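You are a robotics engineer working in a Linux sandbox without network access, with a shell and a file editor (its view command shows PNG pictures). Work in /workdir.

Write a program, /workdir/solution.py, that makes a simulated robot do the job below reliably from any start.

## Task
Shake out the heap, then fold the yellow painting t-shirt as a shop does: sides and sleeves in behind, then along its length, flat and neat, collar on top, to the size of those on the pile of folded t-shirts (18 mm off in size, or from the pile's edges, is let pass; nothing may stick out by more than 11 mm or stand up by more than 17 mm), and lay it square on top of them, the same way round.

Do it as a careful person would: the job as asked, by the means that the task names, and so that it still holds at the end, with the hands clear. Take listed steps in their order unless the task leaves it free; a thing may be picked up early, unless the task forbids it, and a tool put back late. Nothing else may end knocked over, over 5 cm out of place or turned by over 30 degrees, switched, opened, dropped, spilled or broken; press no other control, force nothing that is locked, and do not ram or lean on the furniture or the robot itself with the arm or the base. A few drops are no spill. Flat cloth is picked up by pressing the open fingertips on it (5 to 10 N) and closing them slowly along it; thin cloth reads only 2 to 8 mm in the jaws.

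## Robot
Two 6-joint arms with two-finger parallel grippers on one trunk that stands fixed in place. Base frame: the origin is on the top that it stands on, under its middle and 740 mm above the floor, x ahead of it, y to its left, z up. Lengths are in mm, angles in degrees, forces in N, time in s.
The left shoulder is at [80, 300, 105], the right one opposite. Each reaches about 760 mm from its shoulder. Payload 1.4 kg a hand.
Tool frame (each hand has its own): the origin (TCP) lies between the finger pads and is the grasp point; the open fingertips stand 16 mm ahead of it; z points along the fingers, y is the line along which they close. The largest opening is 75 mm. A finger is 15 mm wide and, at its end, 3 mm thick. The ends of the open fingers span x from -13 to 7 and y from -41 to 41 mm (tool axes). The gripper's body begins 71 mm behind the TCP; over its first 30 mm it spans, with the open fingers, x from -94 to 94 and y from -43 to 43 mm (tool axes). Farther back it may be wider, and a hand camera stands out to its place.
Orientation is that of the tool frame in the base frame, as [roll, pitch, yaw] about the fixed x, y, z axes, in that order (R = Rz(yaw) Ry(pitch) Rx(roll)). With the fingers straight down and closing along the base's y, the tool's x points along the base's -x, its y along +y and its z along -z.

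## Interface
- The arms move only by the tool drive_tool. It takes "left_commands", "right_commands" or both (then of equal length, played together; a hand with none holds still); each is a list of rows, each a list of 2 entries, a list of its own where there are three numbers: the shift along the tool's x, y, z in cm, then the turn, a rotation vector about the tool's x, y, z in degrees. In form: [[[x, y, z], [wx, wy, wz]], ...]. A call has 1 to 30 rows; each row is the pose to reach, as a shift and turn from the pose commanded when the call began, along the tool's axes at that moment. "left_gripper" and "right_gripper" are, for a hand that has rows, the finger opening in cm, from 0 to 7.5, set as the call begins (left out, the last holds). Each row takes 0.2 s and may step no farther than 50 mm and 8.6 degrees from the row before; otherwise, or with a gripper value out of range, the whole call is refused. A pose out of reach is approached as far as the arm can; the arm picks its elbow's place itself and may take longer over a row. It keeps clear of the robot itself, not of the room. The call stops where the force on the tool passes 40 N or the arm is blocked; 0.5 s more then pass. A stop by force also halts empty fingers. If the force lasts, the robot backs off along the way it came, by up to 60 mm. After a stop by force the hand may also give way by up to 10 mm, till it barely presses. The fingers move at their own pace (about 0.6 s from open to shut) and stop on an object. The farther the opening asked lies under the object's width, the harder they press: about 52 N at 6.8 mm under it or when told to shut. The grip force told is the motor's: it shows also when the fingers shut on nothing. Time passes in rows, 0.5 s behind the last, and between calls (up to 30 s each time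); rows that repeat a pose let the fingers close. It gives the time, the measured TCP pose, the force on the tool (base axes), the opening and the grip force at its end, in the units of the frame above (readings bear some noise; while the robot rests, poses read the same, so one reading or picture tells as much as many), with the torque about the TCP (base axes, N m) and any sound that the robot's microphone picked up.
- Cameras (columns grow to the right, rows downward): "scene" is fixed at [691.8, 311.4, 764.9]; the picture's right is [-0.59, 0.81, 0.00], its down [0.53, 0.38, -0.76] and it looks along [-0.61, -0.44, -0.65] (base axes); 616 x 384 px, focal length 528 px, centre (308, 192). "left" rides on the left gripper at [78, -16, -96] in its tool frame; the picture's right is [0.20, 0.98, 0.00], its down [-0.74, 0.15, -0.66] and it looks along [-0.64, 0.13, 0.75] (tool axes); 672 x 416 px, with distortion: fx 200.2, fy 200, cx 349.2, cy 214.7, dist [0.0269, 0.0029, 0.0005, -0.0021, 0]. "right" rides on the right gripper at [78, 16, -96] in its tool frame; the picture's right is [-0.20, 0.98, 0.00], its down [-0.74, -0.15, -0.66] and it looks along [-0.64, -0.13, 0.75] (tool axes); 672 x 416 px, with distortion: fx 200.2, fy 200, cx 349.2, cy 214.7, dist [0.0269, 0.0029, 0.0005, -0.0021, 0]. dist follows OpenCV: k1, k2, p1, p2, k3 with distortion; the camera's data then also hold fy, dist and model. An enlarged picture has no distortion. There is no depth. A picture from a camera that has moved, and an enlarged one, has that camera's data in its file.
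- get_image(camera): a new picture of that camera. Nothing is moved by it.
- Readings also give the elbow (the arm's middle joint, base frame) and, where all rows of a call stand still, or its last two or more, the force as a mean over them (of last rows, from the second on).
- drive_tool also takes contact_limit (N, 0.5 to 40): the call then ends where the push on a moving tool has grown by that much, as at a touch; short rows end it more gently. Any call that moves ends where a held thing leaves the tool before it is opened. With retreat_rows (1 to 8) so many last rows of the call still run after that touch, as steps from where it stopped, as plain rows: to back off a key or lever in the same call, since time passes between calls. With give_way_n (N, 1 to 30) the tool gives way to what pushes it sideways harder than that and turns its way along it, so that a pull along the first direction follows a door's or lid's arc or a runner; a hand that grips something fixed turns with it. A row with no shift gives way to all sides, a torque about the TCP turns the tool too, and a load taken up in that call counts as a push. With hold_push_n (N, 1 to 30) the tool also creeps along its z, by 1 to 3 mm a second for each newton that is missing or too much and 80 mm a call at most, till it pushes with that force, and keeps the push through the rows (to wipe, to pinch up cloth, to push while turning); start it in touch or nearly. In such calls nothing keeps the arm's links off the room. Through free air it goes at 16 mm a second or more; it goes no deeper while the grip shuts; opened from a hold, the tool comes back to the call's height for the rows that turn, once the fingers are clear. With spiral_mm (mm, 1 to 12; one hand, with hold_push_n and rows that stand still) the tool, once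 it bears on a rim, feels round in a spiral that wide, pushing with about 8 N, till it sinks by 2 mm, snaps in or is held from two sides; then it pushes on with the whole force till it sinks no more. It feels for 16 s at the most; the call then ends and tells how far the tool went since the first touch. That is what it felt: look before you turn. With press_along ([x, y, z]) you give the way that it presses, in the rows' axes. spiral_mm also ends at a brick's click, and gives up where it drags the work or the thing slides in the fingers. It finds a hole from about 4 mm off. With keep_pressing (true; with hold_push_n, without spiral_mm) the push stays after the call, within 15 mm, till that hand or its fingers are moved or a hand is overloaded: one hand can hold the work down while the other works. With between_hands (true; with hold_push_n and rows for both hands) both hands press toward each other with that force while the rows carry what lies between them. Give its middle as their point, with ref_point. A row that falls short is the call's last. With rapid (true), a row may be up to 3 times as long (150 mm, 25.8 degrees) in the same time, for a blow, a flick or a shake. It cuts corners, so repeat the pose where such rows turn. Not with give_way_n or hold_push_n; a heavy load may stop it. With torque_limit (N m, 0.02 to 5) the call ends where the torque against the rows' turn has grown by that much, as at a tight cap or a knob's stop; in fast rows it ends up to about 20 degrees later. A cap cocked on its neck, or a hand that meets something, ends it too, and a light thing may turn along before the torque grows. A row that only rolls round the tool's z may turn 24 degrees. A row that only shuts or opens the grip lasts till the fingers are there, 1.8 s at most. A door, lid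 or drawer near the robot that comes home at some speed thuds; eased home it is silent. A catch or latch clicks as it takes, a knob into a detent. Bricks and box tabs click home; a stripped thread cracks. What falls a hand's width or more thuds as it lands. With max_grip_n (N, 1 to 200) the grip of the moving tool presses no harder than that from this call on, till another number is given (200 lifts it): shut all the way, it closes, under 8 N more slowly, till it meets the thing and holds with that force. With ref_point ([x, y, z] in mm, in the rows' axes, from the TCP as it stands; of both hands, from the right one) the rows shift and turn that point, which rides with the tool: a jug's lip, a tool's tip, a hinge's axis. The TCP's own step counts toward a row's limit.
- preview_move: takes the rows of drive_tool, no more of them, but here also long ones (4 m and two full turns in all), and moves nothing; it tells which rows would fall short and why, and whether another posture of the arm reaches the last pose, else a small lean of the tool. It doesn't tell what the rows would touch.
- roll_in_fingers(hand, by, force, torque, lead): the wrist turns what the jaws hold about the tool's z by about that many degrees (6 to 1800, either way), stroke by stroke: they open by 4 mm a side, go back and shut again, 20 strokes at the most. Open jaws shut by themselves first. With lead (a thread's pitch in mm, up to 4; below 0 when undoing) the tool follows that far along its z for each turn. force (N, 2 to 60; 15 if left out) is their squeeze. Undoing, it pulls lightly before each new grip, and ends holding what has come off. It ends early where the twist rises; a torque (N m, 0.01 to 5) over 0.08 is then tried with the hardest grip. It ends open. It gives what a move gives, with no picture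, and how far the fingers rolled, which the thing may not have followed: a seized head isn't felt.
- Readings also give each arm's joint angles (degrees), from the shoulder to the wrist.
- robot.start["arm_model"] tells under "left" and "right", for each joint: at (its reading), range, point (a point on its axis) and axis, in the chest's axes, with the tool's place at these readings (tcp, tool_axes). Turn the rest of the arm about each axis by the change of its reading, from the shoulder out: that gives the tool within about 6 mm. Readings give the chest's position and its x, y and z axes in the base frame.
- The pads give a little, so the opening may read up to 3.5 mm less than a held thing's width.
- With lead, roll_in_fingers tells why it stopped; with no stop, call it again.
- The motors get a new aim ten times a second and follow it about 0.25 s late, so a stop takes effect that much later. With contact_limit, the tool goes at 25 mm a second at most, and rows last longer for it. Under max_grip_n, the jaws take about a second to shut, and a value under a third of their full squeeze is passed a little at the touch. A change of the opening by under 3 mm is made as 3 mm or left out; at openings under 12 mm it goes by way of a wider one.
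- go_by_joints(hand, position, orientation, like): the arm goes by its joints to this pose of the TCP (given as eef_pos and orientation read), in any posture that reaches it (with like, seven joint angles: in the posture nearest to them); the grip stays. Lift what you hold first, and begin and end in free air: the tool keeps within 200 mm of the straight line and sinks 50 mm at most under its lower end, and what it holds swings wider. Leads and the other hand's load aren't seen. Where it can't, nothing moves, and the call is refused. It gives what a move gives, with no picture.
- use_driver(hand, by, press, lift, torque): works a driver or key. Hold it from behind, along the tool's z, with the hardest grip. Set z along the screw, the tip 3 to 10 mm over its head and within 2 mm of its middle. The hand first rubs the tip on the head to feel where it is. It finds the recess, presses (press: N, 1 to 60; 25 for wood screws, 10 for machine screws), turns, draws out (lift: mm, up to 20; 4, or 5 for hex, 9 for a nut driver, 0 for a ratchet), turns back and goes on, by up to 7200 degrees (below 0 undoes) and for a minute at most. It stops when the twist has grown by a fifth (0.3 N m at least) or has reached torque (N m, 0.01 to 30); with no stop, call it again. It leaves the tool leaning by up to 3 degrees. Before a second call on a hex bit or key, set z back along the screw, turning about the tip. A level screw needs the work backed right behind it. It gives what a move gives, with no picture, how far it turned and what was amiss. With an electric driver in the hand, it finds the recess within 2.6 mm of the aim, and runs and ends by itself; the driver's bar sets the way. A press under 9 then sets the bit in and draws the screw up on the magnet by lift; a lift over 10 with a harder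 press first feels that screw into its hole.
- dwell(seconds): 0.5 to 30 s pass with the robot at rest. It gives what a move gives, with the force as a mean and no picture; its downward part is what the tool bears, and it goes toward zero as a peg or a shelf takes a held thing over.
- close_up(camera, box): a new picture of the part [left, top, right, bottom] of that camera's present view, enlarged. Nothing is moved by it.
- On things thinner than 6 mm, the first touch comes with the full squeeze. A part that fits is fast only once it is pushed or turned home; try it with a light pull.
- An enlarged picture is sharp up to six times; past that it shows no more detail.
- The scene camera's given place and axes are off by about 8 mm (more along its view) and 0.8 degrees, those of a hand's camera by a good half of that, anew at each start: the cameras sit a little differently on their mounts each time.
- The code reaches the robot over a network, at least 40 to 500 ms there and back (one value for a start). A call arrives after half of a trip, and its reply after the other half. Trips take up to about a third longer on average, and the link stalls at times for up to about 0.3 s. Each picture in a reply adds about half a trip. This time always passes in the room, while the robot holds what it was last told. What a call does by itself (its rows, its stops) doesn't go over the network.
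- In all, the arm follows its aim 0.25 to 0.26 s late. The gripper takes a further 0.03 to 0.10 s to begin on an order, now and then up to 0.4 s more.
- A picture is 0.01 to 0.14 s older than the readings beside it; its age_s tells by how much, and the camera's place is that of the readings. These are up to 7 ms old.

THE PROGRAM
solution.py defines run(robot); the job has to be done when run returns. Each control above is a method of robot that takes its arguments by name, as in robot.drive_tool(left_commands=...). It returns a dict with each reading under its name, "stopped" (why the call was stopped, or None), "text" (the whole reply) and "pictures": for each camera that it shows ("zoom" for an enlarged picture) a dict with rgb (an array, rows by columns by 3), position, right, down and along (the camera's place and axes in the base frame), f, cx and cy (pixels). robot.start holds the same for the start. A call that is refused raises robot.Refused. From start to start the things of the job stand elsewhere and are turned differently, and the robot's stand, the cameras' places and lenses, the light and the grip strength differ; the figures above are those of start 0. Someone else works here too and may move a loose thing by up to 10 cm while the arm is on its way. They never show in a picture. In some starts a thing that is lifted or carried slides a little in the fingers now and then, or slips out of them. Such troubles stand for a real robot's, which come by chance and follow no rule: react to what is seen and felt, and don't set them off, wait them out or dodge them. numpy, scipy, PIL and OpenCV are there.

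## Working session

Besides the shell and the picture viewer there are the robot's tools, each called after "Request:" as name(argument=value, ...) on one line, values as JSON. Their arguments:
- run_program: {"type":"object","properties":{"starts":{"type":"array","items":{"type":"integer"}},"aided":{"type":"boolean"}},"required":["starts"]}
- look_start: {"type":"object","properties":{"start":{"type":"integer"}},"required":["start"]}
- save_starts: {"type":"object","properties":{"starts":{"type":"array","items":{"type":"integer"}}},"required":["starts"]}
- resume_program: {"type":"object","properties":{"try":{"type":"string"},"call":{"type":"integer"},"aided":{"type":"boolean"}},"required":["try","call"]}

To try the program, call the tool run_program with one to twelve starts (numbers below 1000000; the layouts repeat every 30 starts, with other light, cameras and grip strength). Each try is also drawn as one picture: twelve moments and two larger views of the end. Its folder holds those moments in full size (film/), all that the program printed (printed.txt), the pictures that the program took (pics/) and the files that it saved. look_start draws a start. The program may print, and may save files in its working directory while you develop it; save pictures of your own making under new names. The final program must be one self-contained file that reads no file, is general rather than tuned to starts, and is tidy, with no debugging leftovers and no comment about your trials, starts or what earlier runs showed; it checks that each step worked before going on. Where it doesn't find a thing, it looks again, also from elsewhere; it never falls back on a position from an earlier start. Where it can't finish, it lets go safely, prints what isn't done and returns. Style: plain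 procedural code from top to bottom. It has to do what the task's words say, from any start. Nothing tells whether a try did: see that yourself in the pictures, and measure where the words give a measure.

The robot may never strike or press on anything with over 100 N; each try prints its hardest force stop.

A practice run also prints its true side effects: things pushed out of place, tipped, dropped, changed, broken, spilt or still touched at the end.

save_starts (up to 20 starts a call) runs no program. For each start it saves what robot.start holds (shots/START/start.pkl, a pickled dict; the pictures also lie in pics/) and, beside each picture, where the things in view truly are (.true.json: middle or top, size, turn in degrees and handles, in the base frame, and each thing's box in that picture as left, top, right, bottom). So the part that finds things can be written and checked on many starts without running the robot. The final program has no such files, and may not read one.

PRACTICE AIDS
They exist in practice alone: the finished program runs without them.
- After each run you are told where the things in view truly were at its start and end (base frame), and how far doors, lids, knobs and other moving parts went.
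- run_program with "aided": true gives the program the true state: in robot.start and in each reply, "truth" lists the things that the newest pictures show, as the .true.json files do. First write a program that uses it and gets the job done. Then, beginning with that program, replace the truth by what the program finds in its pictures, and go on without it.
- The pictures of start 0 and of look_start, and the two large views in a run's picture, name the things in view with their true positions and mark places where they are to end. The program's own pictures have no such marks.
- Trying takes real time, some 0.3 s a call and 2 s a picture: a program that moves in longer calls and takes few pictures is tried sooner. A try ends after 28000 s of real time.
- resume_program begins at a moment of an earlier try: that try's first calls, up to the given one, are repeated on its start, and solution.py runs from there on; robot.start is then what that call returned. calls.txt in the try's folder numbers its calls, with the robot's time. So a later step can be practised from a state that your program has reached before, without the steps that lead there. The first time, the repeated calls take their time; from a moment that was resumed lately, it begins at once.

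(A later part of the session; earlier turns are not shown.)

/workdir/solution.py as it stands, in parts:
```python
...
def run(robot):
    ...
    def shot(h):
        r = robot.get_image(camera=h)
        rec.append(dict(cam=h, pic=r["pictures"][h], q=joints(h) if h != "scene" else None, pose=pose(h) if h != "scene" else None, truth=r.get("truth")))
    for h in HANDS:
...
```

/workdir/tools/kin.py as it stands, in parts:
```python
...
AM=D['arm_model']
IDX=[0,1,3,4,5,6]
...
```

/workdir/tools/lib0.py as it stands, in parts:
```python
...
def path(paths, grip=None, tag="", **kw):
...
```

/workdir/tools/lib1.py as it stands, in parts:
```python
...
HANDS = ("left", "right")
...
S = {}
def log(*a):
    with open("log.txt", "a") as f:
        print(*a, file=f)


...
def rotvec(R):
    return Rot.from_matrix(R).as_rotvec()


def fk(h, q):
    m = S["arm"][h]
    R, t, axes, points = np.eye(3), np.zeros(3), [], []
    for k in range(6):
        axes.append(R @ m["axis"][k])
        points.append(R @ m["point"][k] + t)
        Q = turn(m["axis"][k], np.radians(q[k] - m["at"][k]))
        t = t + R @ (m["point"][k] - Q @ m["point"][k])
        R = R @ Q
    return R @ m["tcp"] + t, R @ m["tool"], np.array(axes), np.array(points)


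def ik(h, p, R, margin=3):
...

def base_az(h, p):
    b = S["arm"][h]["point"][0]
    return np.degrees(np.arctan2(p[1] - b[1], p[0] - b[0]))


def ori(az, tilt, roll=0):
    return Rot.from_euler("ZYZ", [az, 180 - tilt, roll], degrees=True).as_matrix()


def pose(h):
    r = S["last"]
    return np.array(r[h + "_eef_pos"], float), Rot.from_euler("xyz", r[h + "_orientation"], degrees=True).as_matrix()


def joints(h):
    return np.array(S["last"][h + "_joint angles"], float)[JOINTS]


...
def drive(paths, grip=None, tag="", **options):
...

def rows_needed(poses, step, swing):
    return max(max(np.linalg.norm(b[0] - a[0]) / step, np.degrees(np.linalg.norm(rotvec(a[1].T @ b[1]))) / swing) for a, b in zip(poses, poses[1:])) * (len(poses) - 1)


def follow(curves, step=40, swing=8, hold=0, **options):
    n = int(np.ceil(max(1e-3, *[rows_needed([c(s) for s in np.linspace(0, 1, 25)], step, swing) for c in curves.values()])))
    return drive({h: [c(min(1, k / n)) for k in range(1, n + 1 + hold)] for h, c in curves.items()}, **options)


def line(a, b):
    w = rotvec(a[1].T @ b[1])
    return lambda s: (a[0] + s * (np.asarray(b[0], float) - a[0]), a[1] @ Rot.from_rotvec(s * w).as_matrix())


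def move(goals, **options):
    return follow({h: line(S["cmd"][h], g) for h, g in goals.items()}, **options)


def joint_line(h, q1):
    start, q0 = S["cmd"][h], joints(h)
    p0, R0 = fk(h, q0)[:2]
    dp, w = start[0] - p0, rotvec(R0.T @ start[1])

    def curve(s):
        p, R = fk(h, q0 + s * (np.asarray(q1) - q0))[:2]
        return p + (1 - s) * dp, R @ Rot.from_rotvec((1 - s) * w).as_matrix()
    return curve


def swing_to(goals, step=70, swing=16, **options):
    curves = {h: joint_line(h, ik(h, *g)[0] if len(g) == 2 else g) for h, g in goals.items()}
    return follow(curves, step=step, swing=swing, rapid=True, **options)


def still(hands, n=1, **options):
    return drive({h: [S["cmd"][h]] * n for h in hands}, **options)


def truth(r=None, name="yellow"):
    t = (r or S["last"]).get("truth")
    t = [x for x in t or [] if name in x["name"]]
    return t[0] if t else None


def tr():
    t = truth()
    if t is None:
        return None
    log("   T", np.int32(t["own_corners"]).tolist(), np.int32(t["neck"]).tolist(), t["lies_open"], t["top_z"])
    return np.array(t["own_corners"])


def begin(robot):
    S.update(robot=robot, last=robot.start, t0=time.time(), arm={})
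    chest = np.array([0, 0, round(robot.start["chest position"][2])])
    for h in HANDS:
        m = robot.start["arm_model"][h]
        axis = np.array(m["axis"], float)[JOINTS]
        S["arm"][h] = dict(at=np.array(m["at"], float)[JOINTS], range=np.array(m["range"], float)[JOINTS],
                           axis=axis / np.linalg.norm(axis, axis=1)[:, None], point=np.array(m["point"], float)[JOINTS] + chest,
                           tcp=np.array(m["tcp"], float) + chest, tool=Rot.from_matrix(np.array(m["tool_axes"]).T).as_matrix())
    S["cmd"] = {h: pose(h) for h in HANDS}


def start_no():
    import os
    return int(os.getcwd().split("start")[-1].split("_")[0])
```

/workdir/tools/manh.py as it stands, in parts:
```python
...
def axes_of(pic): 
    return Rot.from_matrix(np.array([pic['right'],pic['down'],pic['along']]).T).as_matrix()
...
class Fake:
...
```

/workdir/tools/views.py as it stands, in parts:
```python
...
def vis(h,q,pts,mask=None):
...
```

```bash
cd /workdir; python3 - <<'E'
import pickle,numpy as np
np.set_printoptions(precision=2,suppress=True,linewidth=200)
A=pickle.load(open('view/manh.pkl','rb'))
res={}
for st,rec in A.items():
  for h in('left','right'):
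    R=[r for r in rec if r['cam']==h]
    # j1, pitch, j5, mount x,y,z(j6), reach-dependent sag
    def Jac(r):
        reach=np.hypot(*(r['p']-r['pt'][0])[:2])
        return np.c_[r['ax'][0],r['ax'][1],r['ax'][4],r['T'],r['ax'][1]*(reach-400)/100]
    J=np.array([Jac(r) for r in R]);w=np.degrees([r['w'] for r in R]);wt=np.ones(len(R))
    for it in range(20):
        x=np.linalg.lstsq((J*wt[:,None,None]).reshape(-1,7),(w*wt[:,None]).ravel(),rcond=None)[0]
        e=w-J@x;wt=1/(1+(np.linalg.norm(e,axis=1)/.8)**2)
    ok=np.linalg.norm(e,axis=1)<2
    print(st,h[0],'j1,pitch,j5',x[:3],'mount',x[3:6],'sag',x[6:],'rms',e[ok].std(0),'out',(~ok).sum())
    res.setdefault(h,[]).append([np.r_[r['ax'][0]@ee,r['ax'][1]@ee,np.cross(r['ax'][0],r['ax'][1])@ee] for r,ee in zip(R,e)])
for h in res: print(h);print(np.median(res[h],0).T)
E
```

```text
20 l j1,pitch,j5 [ 0.02 -1.8   2.03] mount [0.12 0.44 1.31] sag [0.25] rms [0.33 0.22 0.25] out 1
20 r j1,pitch,j5 [-1.06 -0.48 -0.93] mount [-0.18 -0.36 -0.64] sag [0.28] rms [0.46 0.39 0.43] out 0
0 l j1,pitch,j5 [-0.66 -3.06 -0.76] mount [-0.05 -0.03  1.74] sag [0.33] rms [0.41 0.38 0.22] out 1
0 r j1,pitch,j5 [-0.75 -3.09  1.29] mount [-0.34  0.58 -2.45] sag [0.27] rms [0.43 0.21 0.48] out 0
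1 l j1,pitch,j5 [-0.87  1.3  -0.62] mount [ 0.21  0.17 -0.53] sag [0.26] rms [0.36 0.21 0.19] out 1
1 r j1,pitch,j5 [ 0.26 -2.46  3.52] mount [-0.11  0.06  1.98] sag [0.29] rms [0.47 0.34 0.42] out 0
2 l j1,pitch,j5 [-0.36  0.19  3.11] mount [ 0.25 -0.11  5.19] sag [0.35] rms [0.45 0.28 0.26] out 2
2 r j1,pitch,j5 [-0.28 -2.27  0.06] mount [ 0.04  0.17 -3.94] sag [0.23] rms [0.32 0.2  0.24] out 0
3 l j1,pitch,j5 [-0.82  4.64 -0.58] mount [ 0.17 -0.05  4.6 ] sag [0.43] rms [0.4  0.35 0.28] out 3
3 r j1,pitch,j5 [-0.63 -0.92 -0.8 ] mount [-0.34  0.23  3.05] sag [0.24] rms [0.25 0.23 0.28] out 0
5 l j1,pitch,j5 [-0.77  2.86  0.36] mount [-0.06 -0.1   2.03] sag [0.34] rms [0.45 0.32 0.27] out 0
5 r j1,pitch,j5 [-0.32  1.77 -0.29] mount [-0.13 -0.5  -0.62] sag [0.23] rms [0.23 0.21 0.21] out 0
11 l j1,pitch,j5 [-0.2  -2.43  0.61] mount [-0.01 -0.21 -3.06] sag [0.23] rms [0.38 0.28 0.26] out 0
11 r j1,pitch,j5 [0.5  1.31 2.57] mount [ 0.56 -0.67 -2.11] sag [0.28] rms [0.46 0.21 0.32] out 0
17 l j1,pitch,j5 [-0.72  1.86  2.22] mount [0.   0.05 2.7 ] sag [0.35] rms [0.47 0.18 0.39] out 1
17 r j1,pitch,j5 [-2.02  2.52 -3.5 ] mount [ 0.26  0.39 -4.52] sag [0.44] rms [0.42 0.33 0.39] out 1
left
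[[-0.13  0.08  0.03 -0.12 -0.25 -0.03  0.21  0.18  0.14 -0.25  0.13 -0.03 -0.04 -0.11  0.12 -0.03 -0.74  0.37 -0.02]
 [-0.33  0.54 -0.01  0.02  0.21  0.62  0.02  0.06  0.12  0.06 -0.05 -0.24 -0.02 -0.09 -0.06 -0.01  0.1  -0.02  0.03]
 [-0.   -1.39  0.32  0.04  0.26  0.41  0.02  0.07 -0.    0.17 -0.03  0.    0.22 -0.23 -0.14 -0.19  0.17 -0.64  0.28]]
right
[[-0.02 -0.01 -0.23 -0.14 -0.4  -0.3   0.41  0.14  0.16 -0.2   0.27 -0.14 -0.02 -0.18 -0.05  0.09 -0.1   0.72 -0.25]
 [-0.34  0.38  0.03 -0.05  0.26  0.61  0.04  0.08  0.05  0.13 -0.2  -0.12  0.06 -0.01 -0.18  0.05 -0.06  0.12 -0.07]
 [-0.02 -0.83  0.43  0.18  0.26  0.48 -0.1   0.11 -0.   -0.03 -0.08  0.22  0.06 -0.27  0.03 -0.15 -0.01 -0.45  0.48]]
```

```bash
cd /workdir; cat > tools/transl.py <<'E'
import sys;sys.path.insert(0,'/workdir/tools')
from manh import *
from scipy.optimize import least_squares
np.set_printoptions(precision=1,suppress=True,linewidth=200)
def ortho(pic,c,A,z,x0=620,y0=650,nx=330,ny=550,res=2.):
    X,Y=np.meshgrid(x0-res*np.arange(nx),y0-res*np.arange(ny),indexing='ij')
    d=(np.stack([X,Y,0*X+z],-1)-c)@A;zz=np.maximum(d[...,2],1e-3);x=d[...,0]/zz;y=d[...,1]/zz
    k=pic.get('dist',np.zeros(5));r2=np.minimum(x*x+y*y,50);g=1+k[0]*r2+k[1]*r2*r2
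    xd=x*g+2*k[2]*x*y+k[3]*(r2+2*x*x);yd=y*g+k[2]*(r2+2*y*y)+2*k[3]*x*y
    return cv2.remap(pic['rgb'],(pic['cx']-.5+pic['f']*xd).clip(-9,999).astype('f4'),(pic['cy']-.5+pic.get('fy',pic['f'])*yd).clip(-9,999).astype('f4'),1)
A=pickle.load(open('/workdir/view/manh.pkl','rb'))
out=[]
for st in [3,0,17]:
    am,rec=pickle.load(open(f'/workdir/runs/007_start{st}/rec.pkl','rb'));begin(Fake(st))
    t=[x for x in rec[0]['truth'] if 'red' in x['name']][0]
    row=[]
    for i in [15,16,17]:
        r=rec[i];R=Rot.from_rotvec(A[st][i]['w']).as_matrix();p=r['pose'][0]
        c=p+R@(r['pic']['position']-p)
        im=ortho(r['pic'],c,R@axes_of(r['pic']),38,560,600,400,420,1.).copy()
        box=cv2.boxPoints(((600-t['centre'][1],560-t['centre'][0]),(215,244),90-t['yaw']))
        cv2.polylines(im,[box.round().astype('i4')],True,(0,255,0),1);row.append(im)
    out.append(np.hstack(row))
cv2.imwrite('/workdir/view/a.png',np.vstack(out)[:,:,::-1])
E
python3 tools/transl.py
```

```text
(no output)
```

View /workdir/view/a.png

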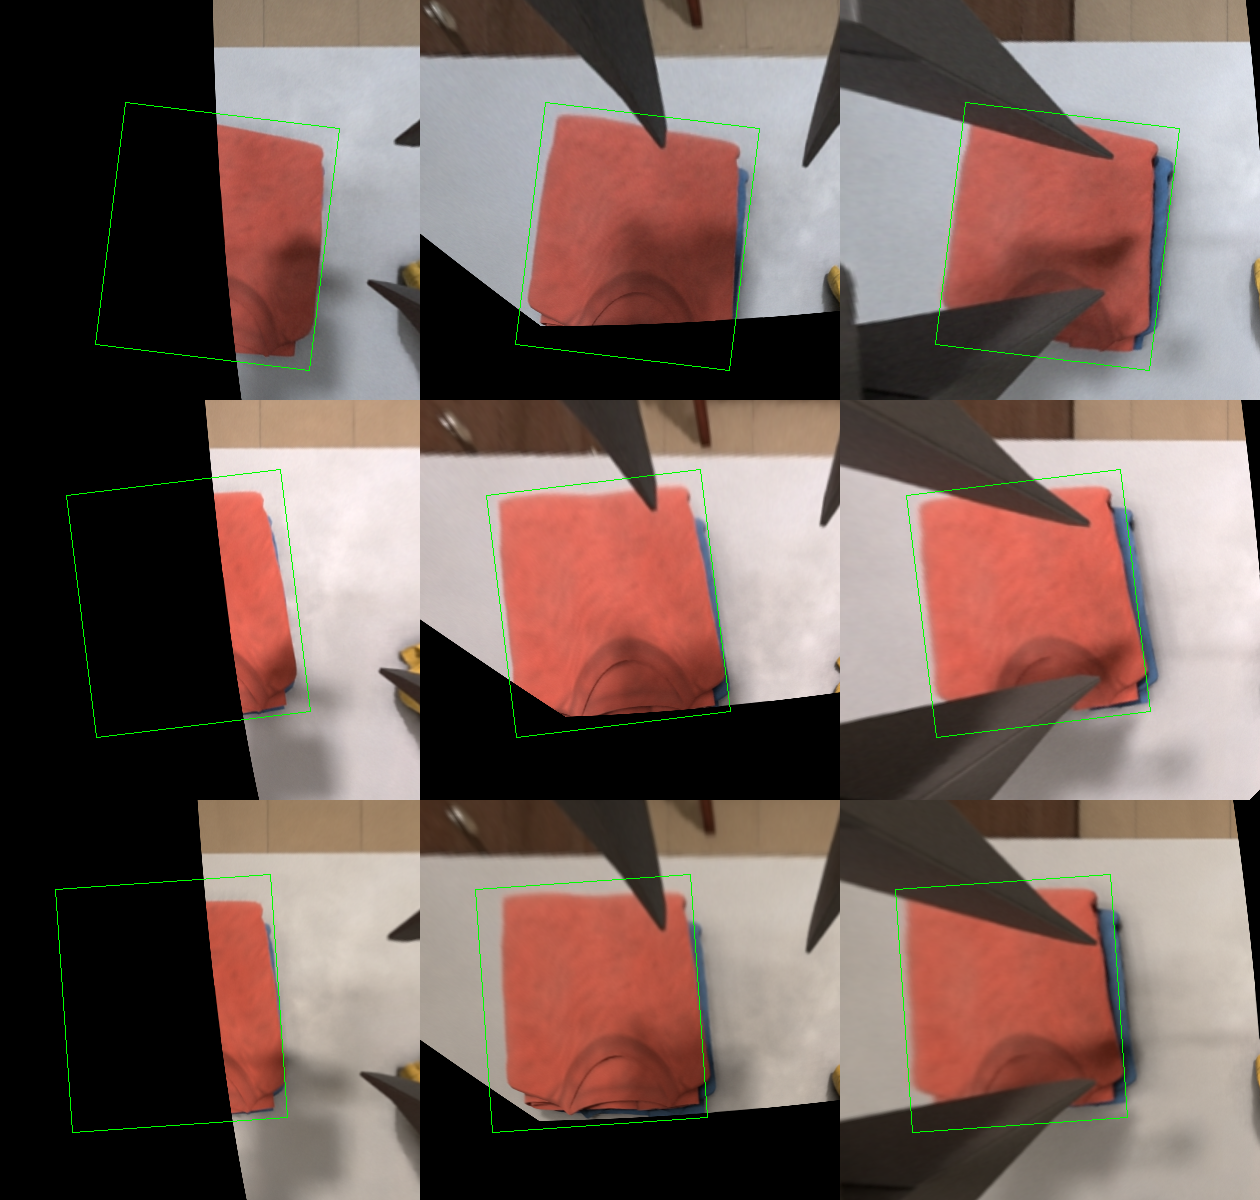

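```bash
cd /workdir; cat > tools/views2.py <<'E'
import sys;sys.path.insert(0,'/workdir/tools')
from views import *
X,Y=np.meshgrid(np.linspace(50,570,14),np.linspace(-390,260,17));pts=np.c_[X.ravel(),Y.ravel(),0*X.ravel()]
h=sys.argv[1];s=1 if h=='left' else -1
m=np.zeros((416,672),'u1');poly=np.array([(284,175),(294,175),(312,325),(385,325),(396,192),(412,192),(520,340),(520,416),(140,416),(140,300)]) if h=='left' else np.array([(282,198),(297,198),(312,325),(385,325),(393,178),(406,178),(525,290),(525,416),(178,416),(178,345)])
cv2.fillPoly(m,[poly],1);m=cv2.dilate(m,np.ones((11,11)))>0
b=[(AM[h]['range'][i][0]+5,AM[h]['range'][i][1]-5) for i in IDX];b[0]=(-70,100);b[1]=(-60,100)
for side in (-100,120):
  for sg in (1,-1):
    bb=list(b);bb[5]=(0,113) if sg>0 else (-113,0)
    def cost(q):
        ok,res,c,P,T,el=vis(h,q,pts,m)
        if c[2]<50: return 10
        return -np.mean(ok*(1+el**2))+max(0,200-P[2])*.01+max(0,130-P[0])*.01+max(0,side-s*P[1])*.01+.05*np.mean(np.minimum(res,5))
    r=differential_evolution(cost,bb,seed=1,maxiter=90,popsize=14,polish=False)
    ok,res,c,P,T,el=vis(h,r.x,pts,m)
    print(h,side,r.x.round(),round(r.fun,3),'vis',ok.mean().round(2),'res',res[ok].mean().round(2),'cam',c.round(),'tcp',P.round(),'z',T[:,2].round(2),'miss',pts[~ok].mean(0).round() if (~ok).any() else '')
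E
python3 tools/views2.py left & python3 tools/views2.py right; wait
```

```text
left -100 [ 19.  11.  51.  82.  56. 106.] -1.401 vis 0.86 res 2.31 cam [341.  66. 505.] tcp [381.  57. 387.] z [ 0.29 -0.69 -0.67] miss [285. 144.   0.]
left -100 [  86.    1.   60.   82.  127. -110.] -1.345 vis 0.84 res 2.49 cam [217.  49. 513.] tcp [217. -18. 407.] z [ 0.63 -0.44 -0.64] miss [181.  16.   0.]
left 120 [-1. -8. 66. 81. 47. 99.] -1.395 vis 0.88 res 2.46 cam [277. 169. 537.] tcp [335. 159. 427.] z [ 0.49 -0.68 -0.55] miss [306. 141.   0.]
left 120 [  85.  -33.   85.   83.  119. -109.] -1.251 vis 0.84 res 2.9 cam [207. 209. 486.] tcp [191. 127. 393.] z [ 0.53 -0.58 -0.62] miss [263. 103.   0.]
right -100 [ 1. -4. 70. 82. 49. 90.] -1.392 vis 0.85 res 2.21 cam [ 297. -159.  491.] tcp [ 349. -154.  378.] z [ 0.39  0.66 -0.64] miss [ 280. -252.    0.]
right -100 [  85.  -22.   84.   82.  131. -113.] -1.366 vis 0.85 res 2.42 cam [ 209. -152.  499.] tcp [219. -92. 390.] z [ 0.7   0.38 -0.61] miss [146. -74.   0.]
right 120 [-0. -5. 67. 83. 51. 95.] -1.394 vis 0.85 res 2.23 cam [ 300. -164.  506.] tcp [ 351. -163.  392.] z [ 0.45  0.63 -0.64] miss [ 286. -287.    0.]
right 120 [  85.  -30.   89.   81.  130. -112.] -1.355 vis 0.85 res 2.48 cam [ 206. -190.  492.] tcp [ 215. -123.  387.] z [ 0.69  0.43 -0.58] miss [ 160. -102.    0.]
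```

```bash
cd /workdir; cat > tools/lib2.py <<'E'


# ---------------------------------------------------------------- cameras

FINGERS = {"left": [(283, 172), (295, 172), (298, 300), (300, 325), (385, 325), (394, 190), (414, 190), (520, 340), (520, 416), (135, 416), (135, 300)],
           "right": [(280, 196), (298, 196), (312, 315), (395, 315), (392, 176), (408, 176), (528, 290), (528, 416), (174, 416), (174, 345)]}
OVERVIEW = {"left": np.array([-1., -8, 66, 81, 47, 99]), "right": np.array([0., -5, 67, 83, 51, 95])}
SPREAD = np.radians([1.0, 3, 3, 3.5, 0.4, 0.4])
X0, Y0, CELL, SHAPE = 680, 660, 2.0, (370, 570)


def pixel_rays(pic, uv):
    K = np.array([[pic["f"], 0, pic["cx"]], [0, pic.get("fy", pic["f"]), pic["cy"]], [0, 0, 1]])
    xy = cv2.undistortPoints(np.asarray(uv, float).reshape(-1, 1, 2) + 0.5, K, np.asarray(pic.get("dist", np.zeros(5)), float)).reshape(-1, 2)
    d = np.c_[xy, np.ones(len(xy))] @ pic["axes"].T
    return d / np.linalg.norm(d, axis=1)[:, None]


def project(pic, points):
    d = (points - pic["position"]) @ pic["axes"]
    z = np.maximum(d[..., 2], 1e-3)
    x, y = np.clip(d[..., 0] / z, -9, 9), np.clip(d[..., 1] / z, -9, 9)
    k = pic.get("dist", np.zeros(5))
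    r2 = x * x + y * y
    g = 1 + k[0] * r2 + k[1] * r2 * r2
    u = pic["cx"] - 0.5 + pic["f"] * (x * g + 2 * k[2] * x * y + k[3] * (r2 + 2 * x * x))
    v = pic["cy"] - 0.5 + pic.get("fy", pic["f"]) * (y * g + k[2] * (r2 + 2 * y * y) + 2 * k[3] * x * y)
    return u.astype(np.float32), v.astype(np.float32)


def finger_mask(h):
    return cv2.fillPoly(np.zeros((416, 672), np.uint8), [np.array(FINGERS[h])], 1) > 0


def edge_planes(pic):
    grey = cv2.cvtColor(pic["rgb"], cv2.COLOR_RGB2GRAY)
    found = cv2.createLineSegmentDetector(cv2.LSD_REFINE_STD, 0.8, 0.8, 1.2).detect((255 * (grey / 255) ** 0.6).astype(np.uint8))[0]
    ends = np.zeros((0, 4)) if found is None else found.reshape(-1, 4)
    rgb = pic["rgb"].astype(float)
    skip = cv2.dilate((pic["blocked"] | is_yellow(rgb) | is_red(rgb)).astype(np.uint8), np.ones((9, 9), np.uint8))
    u, v = np.clip((ends[:, :2] + ends[:, 2:]) / 2, 0, [grey.shape[1] - 1, grey.shape[0] - 1]).astype(int).T
    ends = ends[(np.linalg.norm(ends[:, :2] - ends[:, 2:], axis=1) > 18) & (skip[v, u] == 0)]
    if not len(ends):
        return np.zeros((0, 3)), np.zeros(0)
    normals = np.cross(pixel_rays(pic, ends[:, :2]), pixel_rays(pic, ends[:, 2:]))
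    size = np.linalg.norm(normals, axis=1)
    return normals / size[:, None], size


def error_axes(h, q):
    p, R, axes, points = fk(h, q)
    sag = axes[1] * np.radians(0.003) * (np.linalg.norm((p - points[0])[:2]) - 400)
    return np.c_[axes[0], axes[1], axes[4], R[:, 2], R[:, 0], R[:, 1]], sag


def square_up(views, x, spread, rounds=12):
    for k in range(rounds):
        H, g, score = np.diag(spread ** -2.0), -x / spread ** 2, 0
        for normals, size, basis, fixed in views:
            m = normals @ Rot.from_rotvec(basis @ x + fixed).as_matrix().T
            nearest = np.abs(m).argmin(1)
            r = m[np.arange(len(m)), nearest]
            sigma = (0.002 + 0.0012 / size) * (1 + 3 * 0.6 ** k)
            w = 1 / sigma ** 2 / (1 + (r / sigma / 2) ** 2) ** 2
            J = np.cross(m, np.eye(3)[nearest]) @ basis
            H, g = H + J.T @ (J * w[:, None]), g - J.T @ (w * r)
            score += np.sum(np.minimum(size, 0.5) * np.exp(-(r / 0.012) ** 2))
        x = x + np.linalg.solve(H, g)
    return x, score - 0.03 * np.sum((x / spread) ** 2)


def calibrate(h):
    views = S["edges"][h]
    grid = np.radians(np.arange(-9, 9.1, 1.0))
    tries = np.zeros((len(grid) ** 3, 6))
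    tries[:, 1:4] = np.stack(np.meshgrid(grid, grid, grid), -1).reshape(-1, 3)
    score = 0
    for normals, size, basis, fixed in views:
        R = Rot.from_rotvec(tries @ basis.T + fixed).as_matrix()
        r = np.abs(R @ normals.T).min(1)
        score = score + np.exp(-(r / 0.018) ** 2) @ np.minimum(size, 0.5)
    S["offsets"][h] = max((square_up(views, tries[i], SPREAD) for i in np.argsort(-score)[:8]), key=lambda t: t[1])[0]


def tool_error(h, q):
    basis, sag = error_axes(h, q)
    return Rot.from_rotvec(basis[:, :4] @ S["offsets"][h][:4] + sag).as_matrix()


def prepare(cam, pic):
    pic = dict(pic, cam=cam, position=np.array(pic["position"], float))
    pic["axes"] = Rot.from_matrix(np.array([pic["right"], pic["down"], pic["along"]]).T).as_matrix()
    pic["blocked"] = finger_mask(cam) if cam in HANDS and "dist" in pic else np.zeros(pic["rgb"].shape[:2], bool)
    return pic


def note_edges(h, pic=None):
    pic = prepare(h, pic or S["robot"].get_image(camera=h)["pictures"][h])
    S["edges"][h].append(edge_planes(pic) + error_axes(h, joints(h)))
    return pic


def correct(h, pic, refine=True):
    basis, sag = error_axes(h, joints(h))
    w = basis @ S["offsets"][h] + sag
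    if refine:
        w = w + square_up([edge_planes(pic) + (np.eye(3), w)], np.zeros(3), np.radians([0.3] * 3), 6)[0]
    R, tcp = Rot.from_rotvec(w).as_matrix(), pose(h)[0]
    return dict(pic, axes=R @ pic["axes"], position=tcp + R @ (pic["position"] - tcp))


def photo(h):
    r = S["robot"].get_image(camera=h)
    if r.get("truth"): S["last"]["truth"] = r["truth"]
    return correct(h, prepare(h, r["pictures"][h]))


def is_yellow(rgb):
    r, g, b = np.moveaxis(rgb + 3.0, -1, 0)
    return (b < 0.52 * g) & (g > 0.6 * r) & (g < 0.98 * r) & (g > 25)


def is_red(rgb):
    r, g, b = np.moveaxis(rgb + 3.0, -1, 0)
    return (g < 0.58 * r) & (b < 0.58 * r) & (b > 0.55 * g) & (r > 60)


def cells(z=0):
    x, y = np.meshgrid(X0 - CELL * np.arange(SHAPE[0]), Y0 - CELL * np.arange(SHAPE[1]), indexing="ij")
    return np.stack([x, y, np.full(SHAPE, float(z))], -1)


def to_cell(p):
    p = np.asarray(p, float)
    return np.stack([(Y0 - p[..., 1]) / CELL, (X0 - p[..., 0]) / CELL], -1)


def from_cell(c):
    c = np.asarray(c, float)
    return np.stack([X0 - CELL * c[..., 1], Y0 - CELL * c[..., 0]], -1)


def plan_view(pic, z=3):
    u, v = project(pic, cells(z))
    free = (~pic["blocked"]).astype(np.uint8)
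    free[:4], free[-2:], free[:, :2], free[:, -2:] = 0, 0, 0, 0
    return cv2.remap(pic["rgb"], u, v, cv2.INTER_LINEAR), cv2.remap(free, u, v, cv2.INTER_NEAREST) > 0


def keep(name, thing):
    import pickle
    S["n"] = S.get("n", 0) + 1
    pickle.dump(thing, open("%02d_%s.pkl" % (S["n"], name), "wb"))


def overview(name="view"):
    swing_to(OVERVIEW, grip=75, hold=1, tag="overview")
    pics = [photo(h) for h in HANDS]
    keep(name, (pics, S["last"].get("truth")))
    cv2.imwrite("%02d_%s.png" % (S["n"], name), np.hstack([plan_view(p)[0][30:340, 130:550] for p in pics])[:, :, ::-1])
    return pics


def set_up_cameras():
    S["edges"], S["offsets"] = {h: [] for h in HANDS}, {}
    for h in HANDS:
        note_edges(h, S["robot"].start["pictures"][h])
    for q in ({h: np.array([0., 0, 65, 70, 90, s * -80]) for h, s in zip(HANDS, (1, 1))}, {h: np.array([0., 0, 65, 70, 90, 0]) for h in HANDS}, OVERVIEW):
        swing_to(q, hold=1, tag="calib")
        for h in HANDS:
            note_edges(h)
    for h in HANDS:
        calibrate(h)
        log("offsets", h, np.degrees(S["offsets"][h]).round(1))


# ---------------------------------------------------------------- hand poses

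def hand_pose(h, p, jaw=None, tilt=0, lean=None, roll=None):
    """The commanded pose that truly puts the fingers at p, as near upright as the arm allows."""
    p = np.asarray(p, float)
    az = base_az(h, p)
    if roll is None:
        roll = 0 if jaw is None else (az - jaw + 180) % 180 - 90
    for t in range(int(tilt), 131, 4):
        R = ori(az, t, roll)
        q, miss = ik(h, p, R, 6)
        if miss < 1:
            break
    return p, tool_error(h, q).T @ R
E
cat > tools/exp.py <<'E'

def pinch(targets, opening=40):
    """targets: hand -> (xy, jaw direction)"""
    def at(z):
        return {h: hand_pose(h, [*xy, z], jaw) for h, (xy, jaw) in targets.items()}
    swing_to(at(110), grip=opening, tag="over")
    move(at(27), step=45, tag="down")
    still(targets, 3, hold_push_n=7, tag="press")
    still(targets, 1, grip=0, tag="shut")

def carry(points, rolls, n=8, **kw):
    """points: list of {hand: xyz}; straight pieces between them."""
    paths = {}
    for h in points[0]:
        way = np.array([S["cmd"][h][0]] + [np.array(p[h], float) for p in points])
        poses = [S["cmd"][h]] + [hand_pose(h, p, roll=rolls[h]) for p in way[1:]]
        paths[h] = poses
    out = {h: [] for h in paths}
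    for k in range(len(points)):
        m = int(np.ceil(max(rows_needed(paths[h][k:k + 2], kw.get("step", 45), 8) for h in paths)))
        for h in paths:
            c = line(*paths[h][k:k + 2])
            out[h] += [c((i + 1) / m) for i in range(m)]
    drive(out, tag="carry")

def roll_of(h):
    p, R = S["cmd"][h]
    az = np.radians(base_az(h, p))
    side = np.array([-np.sin(az), np.cos(az), 0])
    return np.degrees(np.arctan2(side @ R[:, 0], side @ R[:, 1]))

def pair(x, y, half, z):
    return {"left": [x, y + half, z], "right": [x, y - half, z]}

def shake(d, n=2):
    drive({h: [(S["cmd"][h][0] + np.array(d) * k, S["cmd"][h][1]) for k in [1, 1, 0, 0] * n] for h in HANDS}, rapid=True, tag="shake")

def let_go(hands, away=None):
    still(hands, 1, grip=35, tag="open")
    move({h: (S["cmd"][h][0] + [0, 0, 70] + (away[h] if away else 0), S["cmd"][h][1]) for h in hands}, tag="off")

def run(robot):
    begin(robot)
    v = start_no()
    set_up_cameras()
    overview("heap")
    C = tr()
    c = np.array(truth()["centre"])
    a, b = sorted([C[2], C[3]], key=lambda p: p[1])
    for h, p in (("left", b), ("right", a)):
        d = (c - p)[:2]; d /= np.linalg.norm(d)
        if h == "left": swing_to({"right": hand_pose("right", [300, -300, 200])})
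        pinch({h: (p[:2] + 10 * d, np.degrees(np.arctan2(d[1], d[0])) + 90)})
        if h == "left": carry([{h: [*(p[:2] + [0, 20]), 50]}, {h: [330, 190, 100]}], {h: roll_of(h)})
    carry([pair(300, -30, 150, 250), pair(300, -30, 190, 420)], {h: 0 for h in HANDS})
    shake([80, 0, -30])
    carry([pair(200, -30, 205, 340), pair(230, -30, 205, 240), pair(340, -30, 205, 100), pair(470, -30, 200, 30)], {h: 0 for h in HANDS})
    tr()
    let_go(HANDS)
    overview("sleeves")
    C = tr()
    a, b = sorted([C[0], C[1]], key=lambda p: p[1])
    u = (b - a)[:2]; u /= np.linalg.norm(u); w = np.array([u[1], -u[0]]); ang = np.degrees(np.arctan2(u[1], u[0]))
    kind = v % 3
    inw, up = [(14, 14), (22, 3), (10, 10)][kind]
    pinch({"left": (b[:2] - inw * u + up * w, ang + [0, 90, -45][kind] + 180 * 0), "right": (a[:2] + inw * u + up * w, ang + [0, 90, 45][kind])})
    tr()
    half = np.linalg.norm(pose("left")[0] - pose("right")[0]) / 2
    rolls = {h: roll_of(h) for h in HANDS}
    log("half", half, rolls)
    def jaws(x, z):
        return pair(x, -20, half, z)
    if kind == 1: rolls = {h: 90 * np.sign(rolls[h]) for h in HANDS}
    carry([jaws(260, 200), jaws(350, 400), jaws(380, 520)], rolls)
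    tr(); robot.get_image(camera="scene")
    shake([80, 0, -30])
    tr()
    if v % 2:
        carry([jaws(500, 480), jaws(500, 420), jaws(400, 270), jaws(260, 110), jaws(130, 28)], rolls)
    else:
        carry([jaws(150, 490), jaws(150, 420), jaws(250, 270), jaws(390, 110), jaws(520, 28)], rolls)
    tr(); robot.get_image(camera="scene")
    let_go(HANDS)
    overview("hem")
    tr()
    robot.close_up(camera="left", box=[0, 0, 672, 416]); robot.close_up(camera="right", box=[0, 0, 672, 416])
E
cat tools/lib1.py tools/lib2.py tools/exp.py > solution.py
cat > tools/fake.py <<'E'
"""Kinematic stand-in for the robot, only to catch slips in the code before a real try."""
import pickle,numpy as np,sys,importlib.util,os
from scipy.spatial.transform import Rotation as Rot
class Refused(Exception):pass
class Fake:
    Refused=Refused
    def __init__(s,M,n):
        s.M=M;s.start=pickle.load(open(f'/workdir/shots/{n}/start.pkl','rb'));s.r=dict(s.start)
        import json;s.start['truth']=s.r['truth']=json.load(open(f'/workdir/shots/{n}/pics/000_scene.true.json'))['things']
        s.c={h:(np.array(s.r[h+'_eef_pos']),Rot.from_euler('xyz',s.r[h+'_orientation'],degrees=True).as_matrix()) for h in('left','right')}
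    def drive_tool(s,**k):
        s.r=dict(s.r);lim=3 if k.get('rapid') else 1;n=0
        for h in('left','right'):
            rows=k.get(h+'_commands')
            if rows is None: continue
            assert 1<=len(rows)<=30;n=len(rows)
            p0,R0=s.c[h];pp,RR=p0,R0
            for d,w in rows:
                p=p0+R0@np.array(d)*10;R=R0@Rot.from_rotvec(w,degrees=True).as_matrix()
                if np.linalg.norm(p-pp)>50*lim or np.degrees(Rot.from_matrix(RR.T@R).magnitude())>8.6*lim: raise Refused('step %s %.1f %.1f'%(h,np.linalg.norm(p-pp),np.degrees(Rot.from_matrix(RR.T@R).magnitude())))
                pp,RR=p,R;q,miss=s.M.ik(h,p,R,0)
                if miss>3: print('   reach',h,p.round(),round(miss),q.round())
            s.c[h]=(pp,RR);s.r[h+'_eef_pos']=pp.tolist();s.r[h+'_orientation']=Rot.from_matrix(RR).as_euler('xyz',degrees=True).tolist();s.r[h+'_joint angles']=np.insert(q,2,0).tolist()
            if h+'_gripper' in k: s.r[h+'_opening']=max(4,k[h+'_gripper']*10)
        s.r['clock']+=n*.2+.8
        return s.r
    def get_image(s,camera): return dict(s.r,pictures={camera:s.start['pictures'][camera]})
    def close_up(s,camera,box): return dict(s.r,pictures={'zoom':s.start['pictures'][camera]})
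    def dwell(s,seconds): return s.r
def load(f='/workdir/solution.py'):
    sp=importlib.util.spec_from_file_location('sol',f);M=importlib.util.module_from_spec(sp);sp.loader.exec_module(M);return M
if __name__=='__main__':
    for n in sys.argv[1:]:
        os.makedirs(f'/tmp/f_start{n}',exist_ok=True);os.chdir(f'/tmp/f_start{n}');os.system('rm -f *')
        M=load();F=Fake(M,int(n)%30);M.run(F);print(n,'clock',F.r['clock'])
E
time python3 tools/fake.py 17 18 19 2>&1 | tail -40
```

```text
17 clock 60.8
   reach left [470. 170. 100.] 62 [17. 61. 17. 88. 88.  0.]
   reach left [465. 166. 147.] 64 [13. 54. 17. 88. 80. 10.]
   reach left [456. 162. 194.] 48 [10. 45. 26. 88. 73. 21.]
   reach left [444. 160. 240.] 23 [ 8. 34. 37. 88. 66. 32.]
   reach left [428. 158. 285.] 7 [ 5. 24. 45. 88. 61. 44.]
   reach left [460.   5. 490.] 6 [27. 26. 22. 54. 72. 53.]
   reach left [460.   5. 490.] 6 [27. 26. 22. 54. 72. 53.]
   reach left [460.   5. 490.] 6 [27. 26. 22. 54. 72. 53.]
   reach left [460.   5. 490.] 6 [27. 26. 22. 54. 72. 53.]
   reach left [520.   5.  63.] 9 [28. 63. 25. 77. 87. 51.]
   reach left [520.   5.  98.] 14 [28. 58. 27. 77. 87. 51.]
   reach right [520. -45.  98.] 14 [25. 58. 26. 81. 89. 49.]
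   reach left [515.  28. 157.] 24 [24. 52. 27. 81. 81. 58.]
   reach left [502.  54. 215.] 24 [20. 47. 23. 87. 75. 64.]
   reach left [482.  79. 269.] 6 [16. 40. 24. 88. 69. 71.]
   reach right [512. -63. 151.] 16 [21. 55. 18. 88. 83. 55.]
   reach right [498. -82. 202.] 6 [18. 48. 22. 88. 78. 62.]
18 clock 60.0
   reach left [470. 170.  65.] 3 [18. 55. 39. 88. 90. -1.]
   reach left [470. 170. 100.] 47 [18. 63. 13. 88. 90. -1.]
   reach left [466. 167. 142.] 46 [15. 57. 14. 88. 82.  7.]
   reach left [459. 163. 184.] 64 [11. 50. 16. 88. 75. 16.]
   reach left [450. 161. 225.] 45 [ 9. 41. 26. 88. 69. 26.]
   reach left [437. 159. 266.] 21 [ 6. 30. 38. 88. 63. 37.]
   reach left [421. 159. 305.] 5 [ 4. 21. 46. 88. 58. 48.]
   reach left [350.  -3. 400.] 10 [ 54.  23.  20.  88.  95. -86.]
   reach left [500.  -3. 480.] 5 [ 41.  30.  20.  55.  95. -89.]
   reach left [500.  -3. 450.] 4 [ 41.  31.  19.  61.  95. -89.]
   reach left [500.  -3. 420.] 4 [ 41.  33.  19.  65.  95. -88.]
19 clock 63.599999999999994
real	0m8.985s
user	0m8.926s
sys	0m0.288s
```

```bash
cd /workdir; python3 - <<'E'
s=open('tools/lib1.py').read()
a=s.index('def ik(');b=s.index('def base_az')
s=s[:a]+'''def link_angles(m, p, R):
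    """Closed-form angles of the six links for tool poses (any leading shape), and how far the arm is stretched."""
    wrist = p + R @ m["wrist"] - m["point"][0] * [1, 1, 0]
    az = np.arctan2(wrist[..., 1], wrist[..., 0])
    out = np.stack([np.cos(az), np.sin(az), 0 * az], -1)
    side = np.cross([0, 0, 1], out)
    hinge = np.cross(R[..., 2], side)
    hinge = hinge / np.maximum(np.linalg.norm(hinge, axis=-1, keepdims=True), 1e-9)
    link = np.cross(side, hinge)
    fore, upper, short = m["lengths"]
    r = np.sum((wrist - short * link) * out, -1) - m["shoulder"]
    z = (wrist - short * link)[..., 2] - m["point"][1][2]
    d = np.hypot(r, z)
    a2 = np.arctan2(r, z) - np.arccos(np.clip((upper ** 2 + d * d - fore ** 2) / (2 * upper * d), -1, 1))
    a3 = np.arccos(np.clip((d * d - upper ** 2 - fore ** 2) / (2 * upper * fore), -1, 1))
    a4 = np.pi / 2 - np.arctan2(link[..., 2], np.sum(link * out, -1)) - a2 - a3
    a5 = np.arcsin(np.sum(R[..., 2] * side, -1))
    a6 = np.arctan2(np.sum(hinge * R[..., 1], -1), -np.sum(hinge * R[..., 0], -1))
    return np.degrees(np.stack([az, a2, a3, a4, a5, a6], -1)), d / (upper + fore)


def ik(h, p, R):
    """Joint angles for tool poses, and their least margin to the joints' limits in degrees."""
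    m = S["arm"][h]
    angles, stretch = link_angles(m, p, R)
    q = m["at"] + m["sign"] * ((angles - m["angles"] + 180) % 360 - 180)
    margin = np.minimum(q - m["range"][:, 0], m["range"][:, 1] - q).min(-1)
    return q, np.minimum(margin, (0.999 - stretch) * 400)


'''+s[b:]
a=s.index('def ori(');b=s.index('def pose(')
s=s[:a]+'''def ori(yaw, tilt=0, roll=0):
    """Fingers down, leaning by tilt toward yaw; with no roll the jaws close across that direction."""
    return Rot.from_euler("ZYZ", [yaw, 180 - tilt, roll], degrees=True).as_matrix()


def within_reach(h, p, R, margin=5):
    """The orientation nearest to R, leaned outward from the shoulder, that the arm can take at p."""
    az = np.radians(base_az(h, p))
    leans = Rot.from_rotvec(np.radians(np.arange(0, 131))[:, None] * [np.sin(az), -np.cos(az), 0]).as_matrix() @ R
    margins = ik(h, p, leans)[1]
    return leans[np.argmax(margins >= min(margin, margins.max()))]


'''+s[b:]
a=s.index('def rows_needed');b=s.index('def joint_line')
s=s[:a]+'''def follow(curves, step=40, swing=7.5, hold=0, samples=40, **options):
    """Moves the hands together along curves s -> pose, in the fewest rows that keep to step and swing."""
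    grid = np.linspace(0, 1, samples + 1)
    dense = {h: [c(s) for s in grid] for h, c in curves.items()}
    cost = np.full(samples, 1e-6)
    for poses in dense.values():
        p, R = np.array([a[0] for a in poses]), Rot.from_matrix([a[1] for a in poses])
        cost = np.maximum.reduce([cost, np.linalg.norm(np.diff(p, axis=0), axis=1) / step, np.degrees((R[:-1].inv() * R[1:]).magnitude()) / swing])
    total = np.r_[0, np.cumsum(cost)]
    n = int(np.ceil(total[-1]))
    at = np.interp(np.minimum(np.arange(1, n + 1 + hold), n) * total[-1] / n, total, np.arange(samples + 1))
    first = np.minimum(at.astype(int), samples - 1)
    return drive({h: [between(d[i], d[i + 1], a - i) for i, a in zip(first, at)] for h, d in dense.items()}, **options)


def between(a, b, s):
    return a[0] + s * (b[0] - a[0]), a[1] @ Rot.from_rotvec(s * rotvec(a[1].T @ b[1])).as_matrix()


def aim(h, p, R):
    """The pose to command so that the fingers are truly at p, turned as near to R as the arm allows."""
    p = np.asarray(p, float)
    q = ik(h, p, within_reach(h, p, R))[0]
    return p, within_reach(h, p, tool_error(h, q).T @ R)


def move(*stations, **options):
    """Straight pieces through stations, each a dict hand -> (place, orientation)."""
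    def curve(h):
        way = [S["cmd"][h]] + [aim(h, *st[h]) for st in stations]

        def at(s):
            i = min(int(s * len(stations)), len(stations) - 1)
            p, R = between(way[i], way[i + 1], s * len(stations) - i)
            return p, within_reach(h, p, R, 3) if s > 0 else R
        return at
    return follow({h: curve(h) for h in stations[0]}, samples=8 * len(stations), **options)


'''+s[b:]
s=s.replace('ik(h, *g)[0] if len(g) == 2','ik(h, *aim(h, *g))[0] if len(g) == 2')
s=s.replace('''    S["cmd"] = {h: pose(h) for h in HANDS}
''','''        m = S["arm"][h]
        point, axis = m["point"], m["axis"]
        wrist = point[5] + axis[5] * ((point[4] - point[5]) @ axis[5])
        m["wrist"] = m["tool"].T @ (wrist - m["tcp"])
        m["shoulder"] = np.linalg.norm((point[1] - point[0])[:2])
        m["lengths"] = np.linalg.norm([point[3] - point[2], point[2] - point[1], wrist - point[3]], axis=1)
        m["angles"] = link_angles(m, m["tcp"], m["tool"])[0]
        m["sign"] = np.sign([axis[0][2], 1, 1, 1, axis[4] @ np.cross(m["tool"][:, 2], axis[1]), axis[5] @ m["tool"][:, 2]])
    S["cmd"] = {h: pose(h) for h in HANDS}
    S["offsets"] = {h: np.zeros(6) for h in HANDS}
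''')
open('tools/lib1.py','w').write(s)
s=open('tools/lib2.py').read()
s=s[:s.index('# ---------------------------------------------------------------- hand poses')]
s=s.replace('S["edges"], S["offsets"] = {h: [] for h in HANDS}, {}','S["edges"] = {h: [] for h in HANDS}')
open('tools/lib2.py','w').write(s)
E
cat > tools/exp.py <<'E'

def hand_yaw(h, p, jaw):
    az = base_az(h, p)
    return az + (jaw - 90 - az + 90) % 180 - 90

def pinch(targets, opening=40):
    """targets: hand -> (xy, jaw direction)"""
    yaws = {h: hand_yaw(h, *t) for h, t in targets.items()}
    def at(z):
        return {h: ([*xy, z], ori(yaws[h])) for h, (xy, jaw) in targets.items()}
    swing_to(at(110), grip=opening, tag="over")
    move(at(27), step=45, tag="down")
    still(targets, 3, hold_push_n=7, tag="press")
    still(targets, 1, grip=0, tag="shut")
    return yaws

def pair(x, y, half, z, yaws):
    return {"left": ([x, y + half, z], ori(yaws["left"])), "right": ([x, y - half, z], ori(yaws["right"]))}

def shake(d, n=2):
    follow({h: lambda s, h=h, a=S["cmd"][h]: (a[0] + np.array(d) * np.sin(s * n * np.pi) ** 2, a[1]) for h in HANDS}, step=np.linalg.norm(d) / 1.95, rapid=True, tag="shake")

def let_go(hands):
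    still(hands, 1, grip=35, tag="open")
    move({h: (S["cmd"][h][0] + [0, 0, 70], S["cmd"][h][1]) for h in hands}, tag="off")

def run(robot):
    begin(robot)
    v = start_no()
    set_up_cameras()
    overview("heap")
    C = tr()
    c = np.array(truth()["centre"])
    a, b = sorted([C[2], C[3]], key=lambda p: p[1])
    yaws = {}
    for h, p in (("left", b), ("right", a)):
        d = (c - p)[:2]; d /= np.linalg.norm(d)
        if h == "left": swing_to({"right": ([300, -300, 200], ori(0))})
        yaws.update(pinch({h: (p[:2] + 10 * d, np.degrees(np.arctan2(d[1], d[0])) + 90)}))
        if h == "left": move({h: ([*(p[:2] + [0, 20]), 50], ori(yaws[h]))}, {h: ([330, 190, 100], ori(0))})
    yaws = {"left": -20, "right": 20}
    move(pair(300, -30, 150, 250, yaws), pair(300, -30, 190, 420, yaws), step=48, tag="up")
    shake([80, 0, -30])
    move(*[pair(x, -30, 200, z, yaws) for x, z in [(200, 340), (230, 240), (340, 100), (470, 30)]], tag="lay")
    tr()
    let_go(HANDS)
    overview("sleeves")
    C = tr()
    a, b = sorted([C[0], C[1]], key=lambda p: p[1])
    u = (b - a)[:2]; u /= np.linalg.norm(u); w = np.array([u[1], -u[0]]); ang = np.degrees(np.arctan2(u[1], u[0]))
    kind = v % 3
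    inw, up = [(14, 14), (22, 3), (10, 10)][kind]
    yaws = pinch({"left": (b[:2] - inw * u + up * w, ang + [0, 90, -45][kind]), "right": (a[:2] + inw * u + up * w, ang + [0, 90, 45][kind])})
    tr()
    half = np.linalg.norm(pose("left")[0] - pose("right")[0]) / 2
    yaws = {h: yaws[h] - (ang - 90) for h in HANDS}
    log("half", half, yaws)
    def jaws(*xz):
        return [pair(x, -20, half, z, yaws) for x, z in xz]
    move(*jaws((260, 200), (350, 400), (380, 520)), step=48, tag="up")
    tr(); robot.get_image(camera="scene")
    shake([80, 0, -30])
    tr()
    if v % 2:
        move(*jaws((500, 480), (500, 420), (400, 270), (260, 110), (130, 28)), tag="lay")
    else:
        move(*jaws((170, 490), (170, 420), (260, 270), (390, 110), (520, 28)), tag="lay")
    tr(); robot.get_image(camera="scene")
    let_go(HANDS)
    overview("hem")
    tr()
    for h in HANDS:
        keep("zoom", correct(h, prepare(h, robot.close_up(camera=h, box=[170, 0, 570, 230])["pictures"]["zoom"]), False))
E
cat tools/lib1.py tools/lib2.py tools/exp.py > solution.py
python3 - <<'E'
import sys;sys.path.insert(0,'/workdir/tools')
from fake import *
M=load();F=Fake(M,3);M.begin(F)
rng=np.random.default_rng(0)
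for h in M.HANDS:
    e=[]
    for i in range(200):
        q=rng.uniform([-60,-20,20,-60,20,-110],[90,70,130,85,160,110]);p,R=M.fk(h,q)[:2];q1,m=M.ik(h,p,R);e.append(np.abs(q1-q).max())
    print(h,np.percentile(e,[50,90,99]))
E
time python3 tools/fake.py 17 18 19 2>&1 | tail -40
```

```text
left [0.00444981 0.01153797 0.02977056]
right [8.90457235e-03 3.05322482e-02 1.80011098e+02]
Traceback (most recent call last):
  File "/workdir/tools/fake.py", line 35, in <module>
    M=load();F=Fake(M,int(n)%30);M.run(F);print(n,'clock',F.r['clock'])
                                 ~~~~~^^^
  File "/workdir/solution.py", line 433, in run
    set_up_cameras()
    ~~~~~~~~~~~~~~^^
  File "/workdir/solution.py", line 396, in set_up_cameras
    swing_to(q, hold=1, tag="calib")
    ~~~~~~~~^^^^^^^^^^^^^^^^^^^^^^^^
  File "/workdir/solution.py", line 183, in swing_to
    return follow(curves, step=step, swing=swing, rapid=True, **options)
  File "/workdir/solution.py", line 143, in follow
    return drive({h: [between(d[i], d[i + 1], a - i) for i, a in zip(first, at)] for h, d in dense.items()}, **options)
  File "/workdir/solution.py", line 119, in drive
    S["last"] = S["robot"].drive_tool(**args, **options)
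                ~~~~~~~~~~~~~~~~~~~~~^^^^^^^^^^^^^^^^^^^
  File "/workdir/tools/fake.py", line 21, in drive_tool
    pp,RR=p,R;q,miss=s.M.ik(h,p,R,0)
                     ~~~~~~^^^^^^^^^
TypeError: ik() takes 3 positional arguments but 4 were given
real	0m0.320s
user	0m0.469s
sys	0m0.049s
```

```bash
cd /workdir; sed -i 's/q,miss=s.M.ik(h,p,R,0)/q,miss=s.M.ik(h,p,R);miss=3-miss/' tools/fake.py; time python3 tools/fake.py 17 18 19 2>&1 | tail -30
```

```text
17 clock 59.39999999999999
18 clock 59.0
19 clock 61.0
real	0m2.304s
user	0m2.319s
sys	0m0.228s
```

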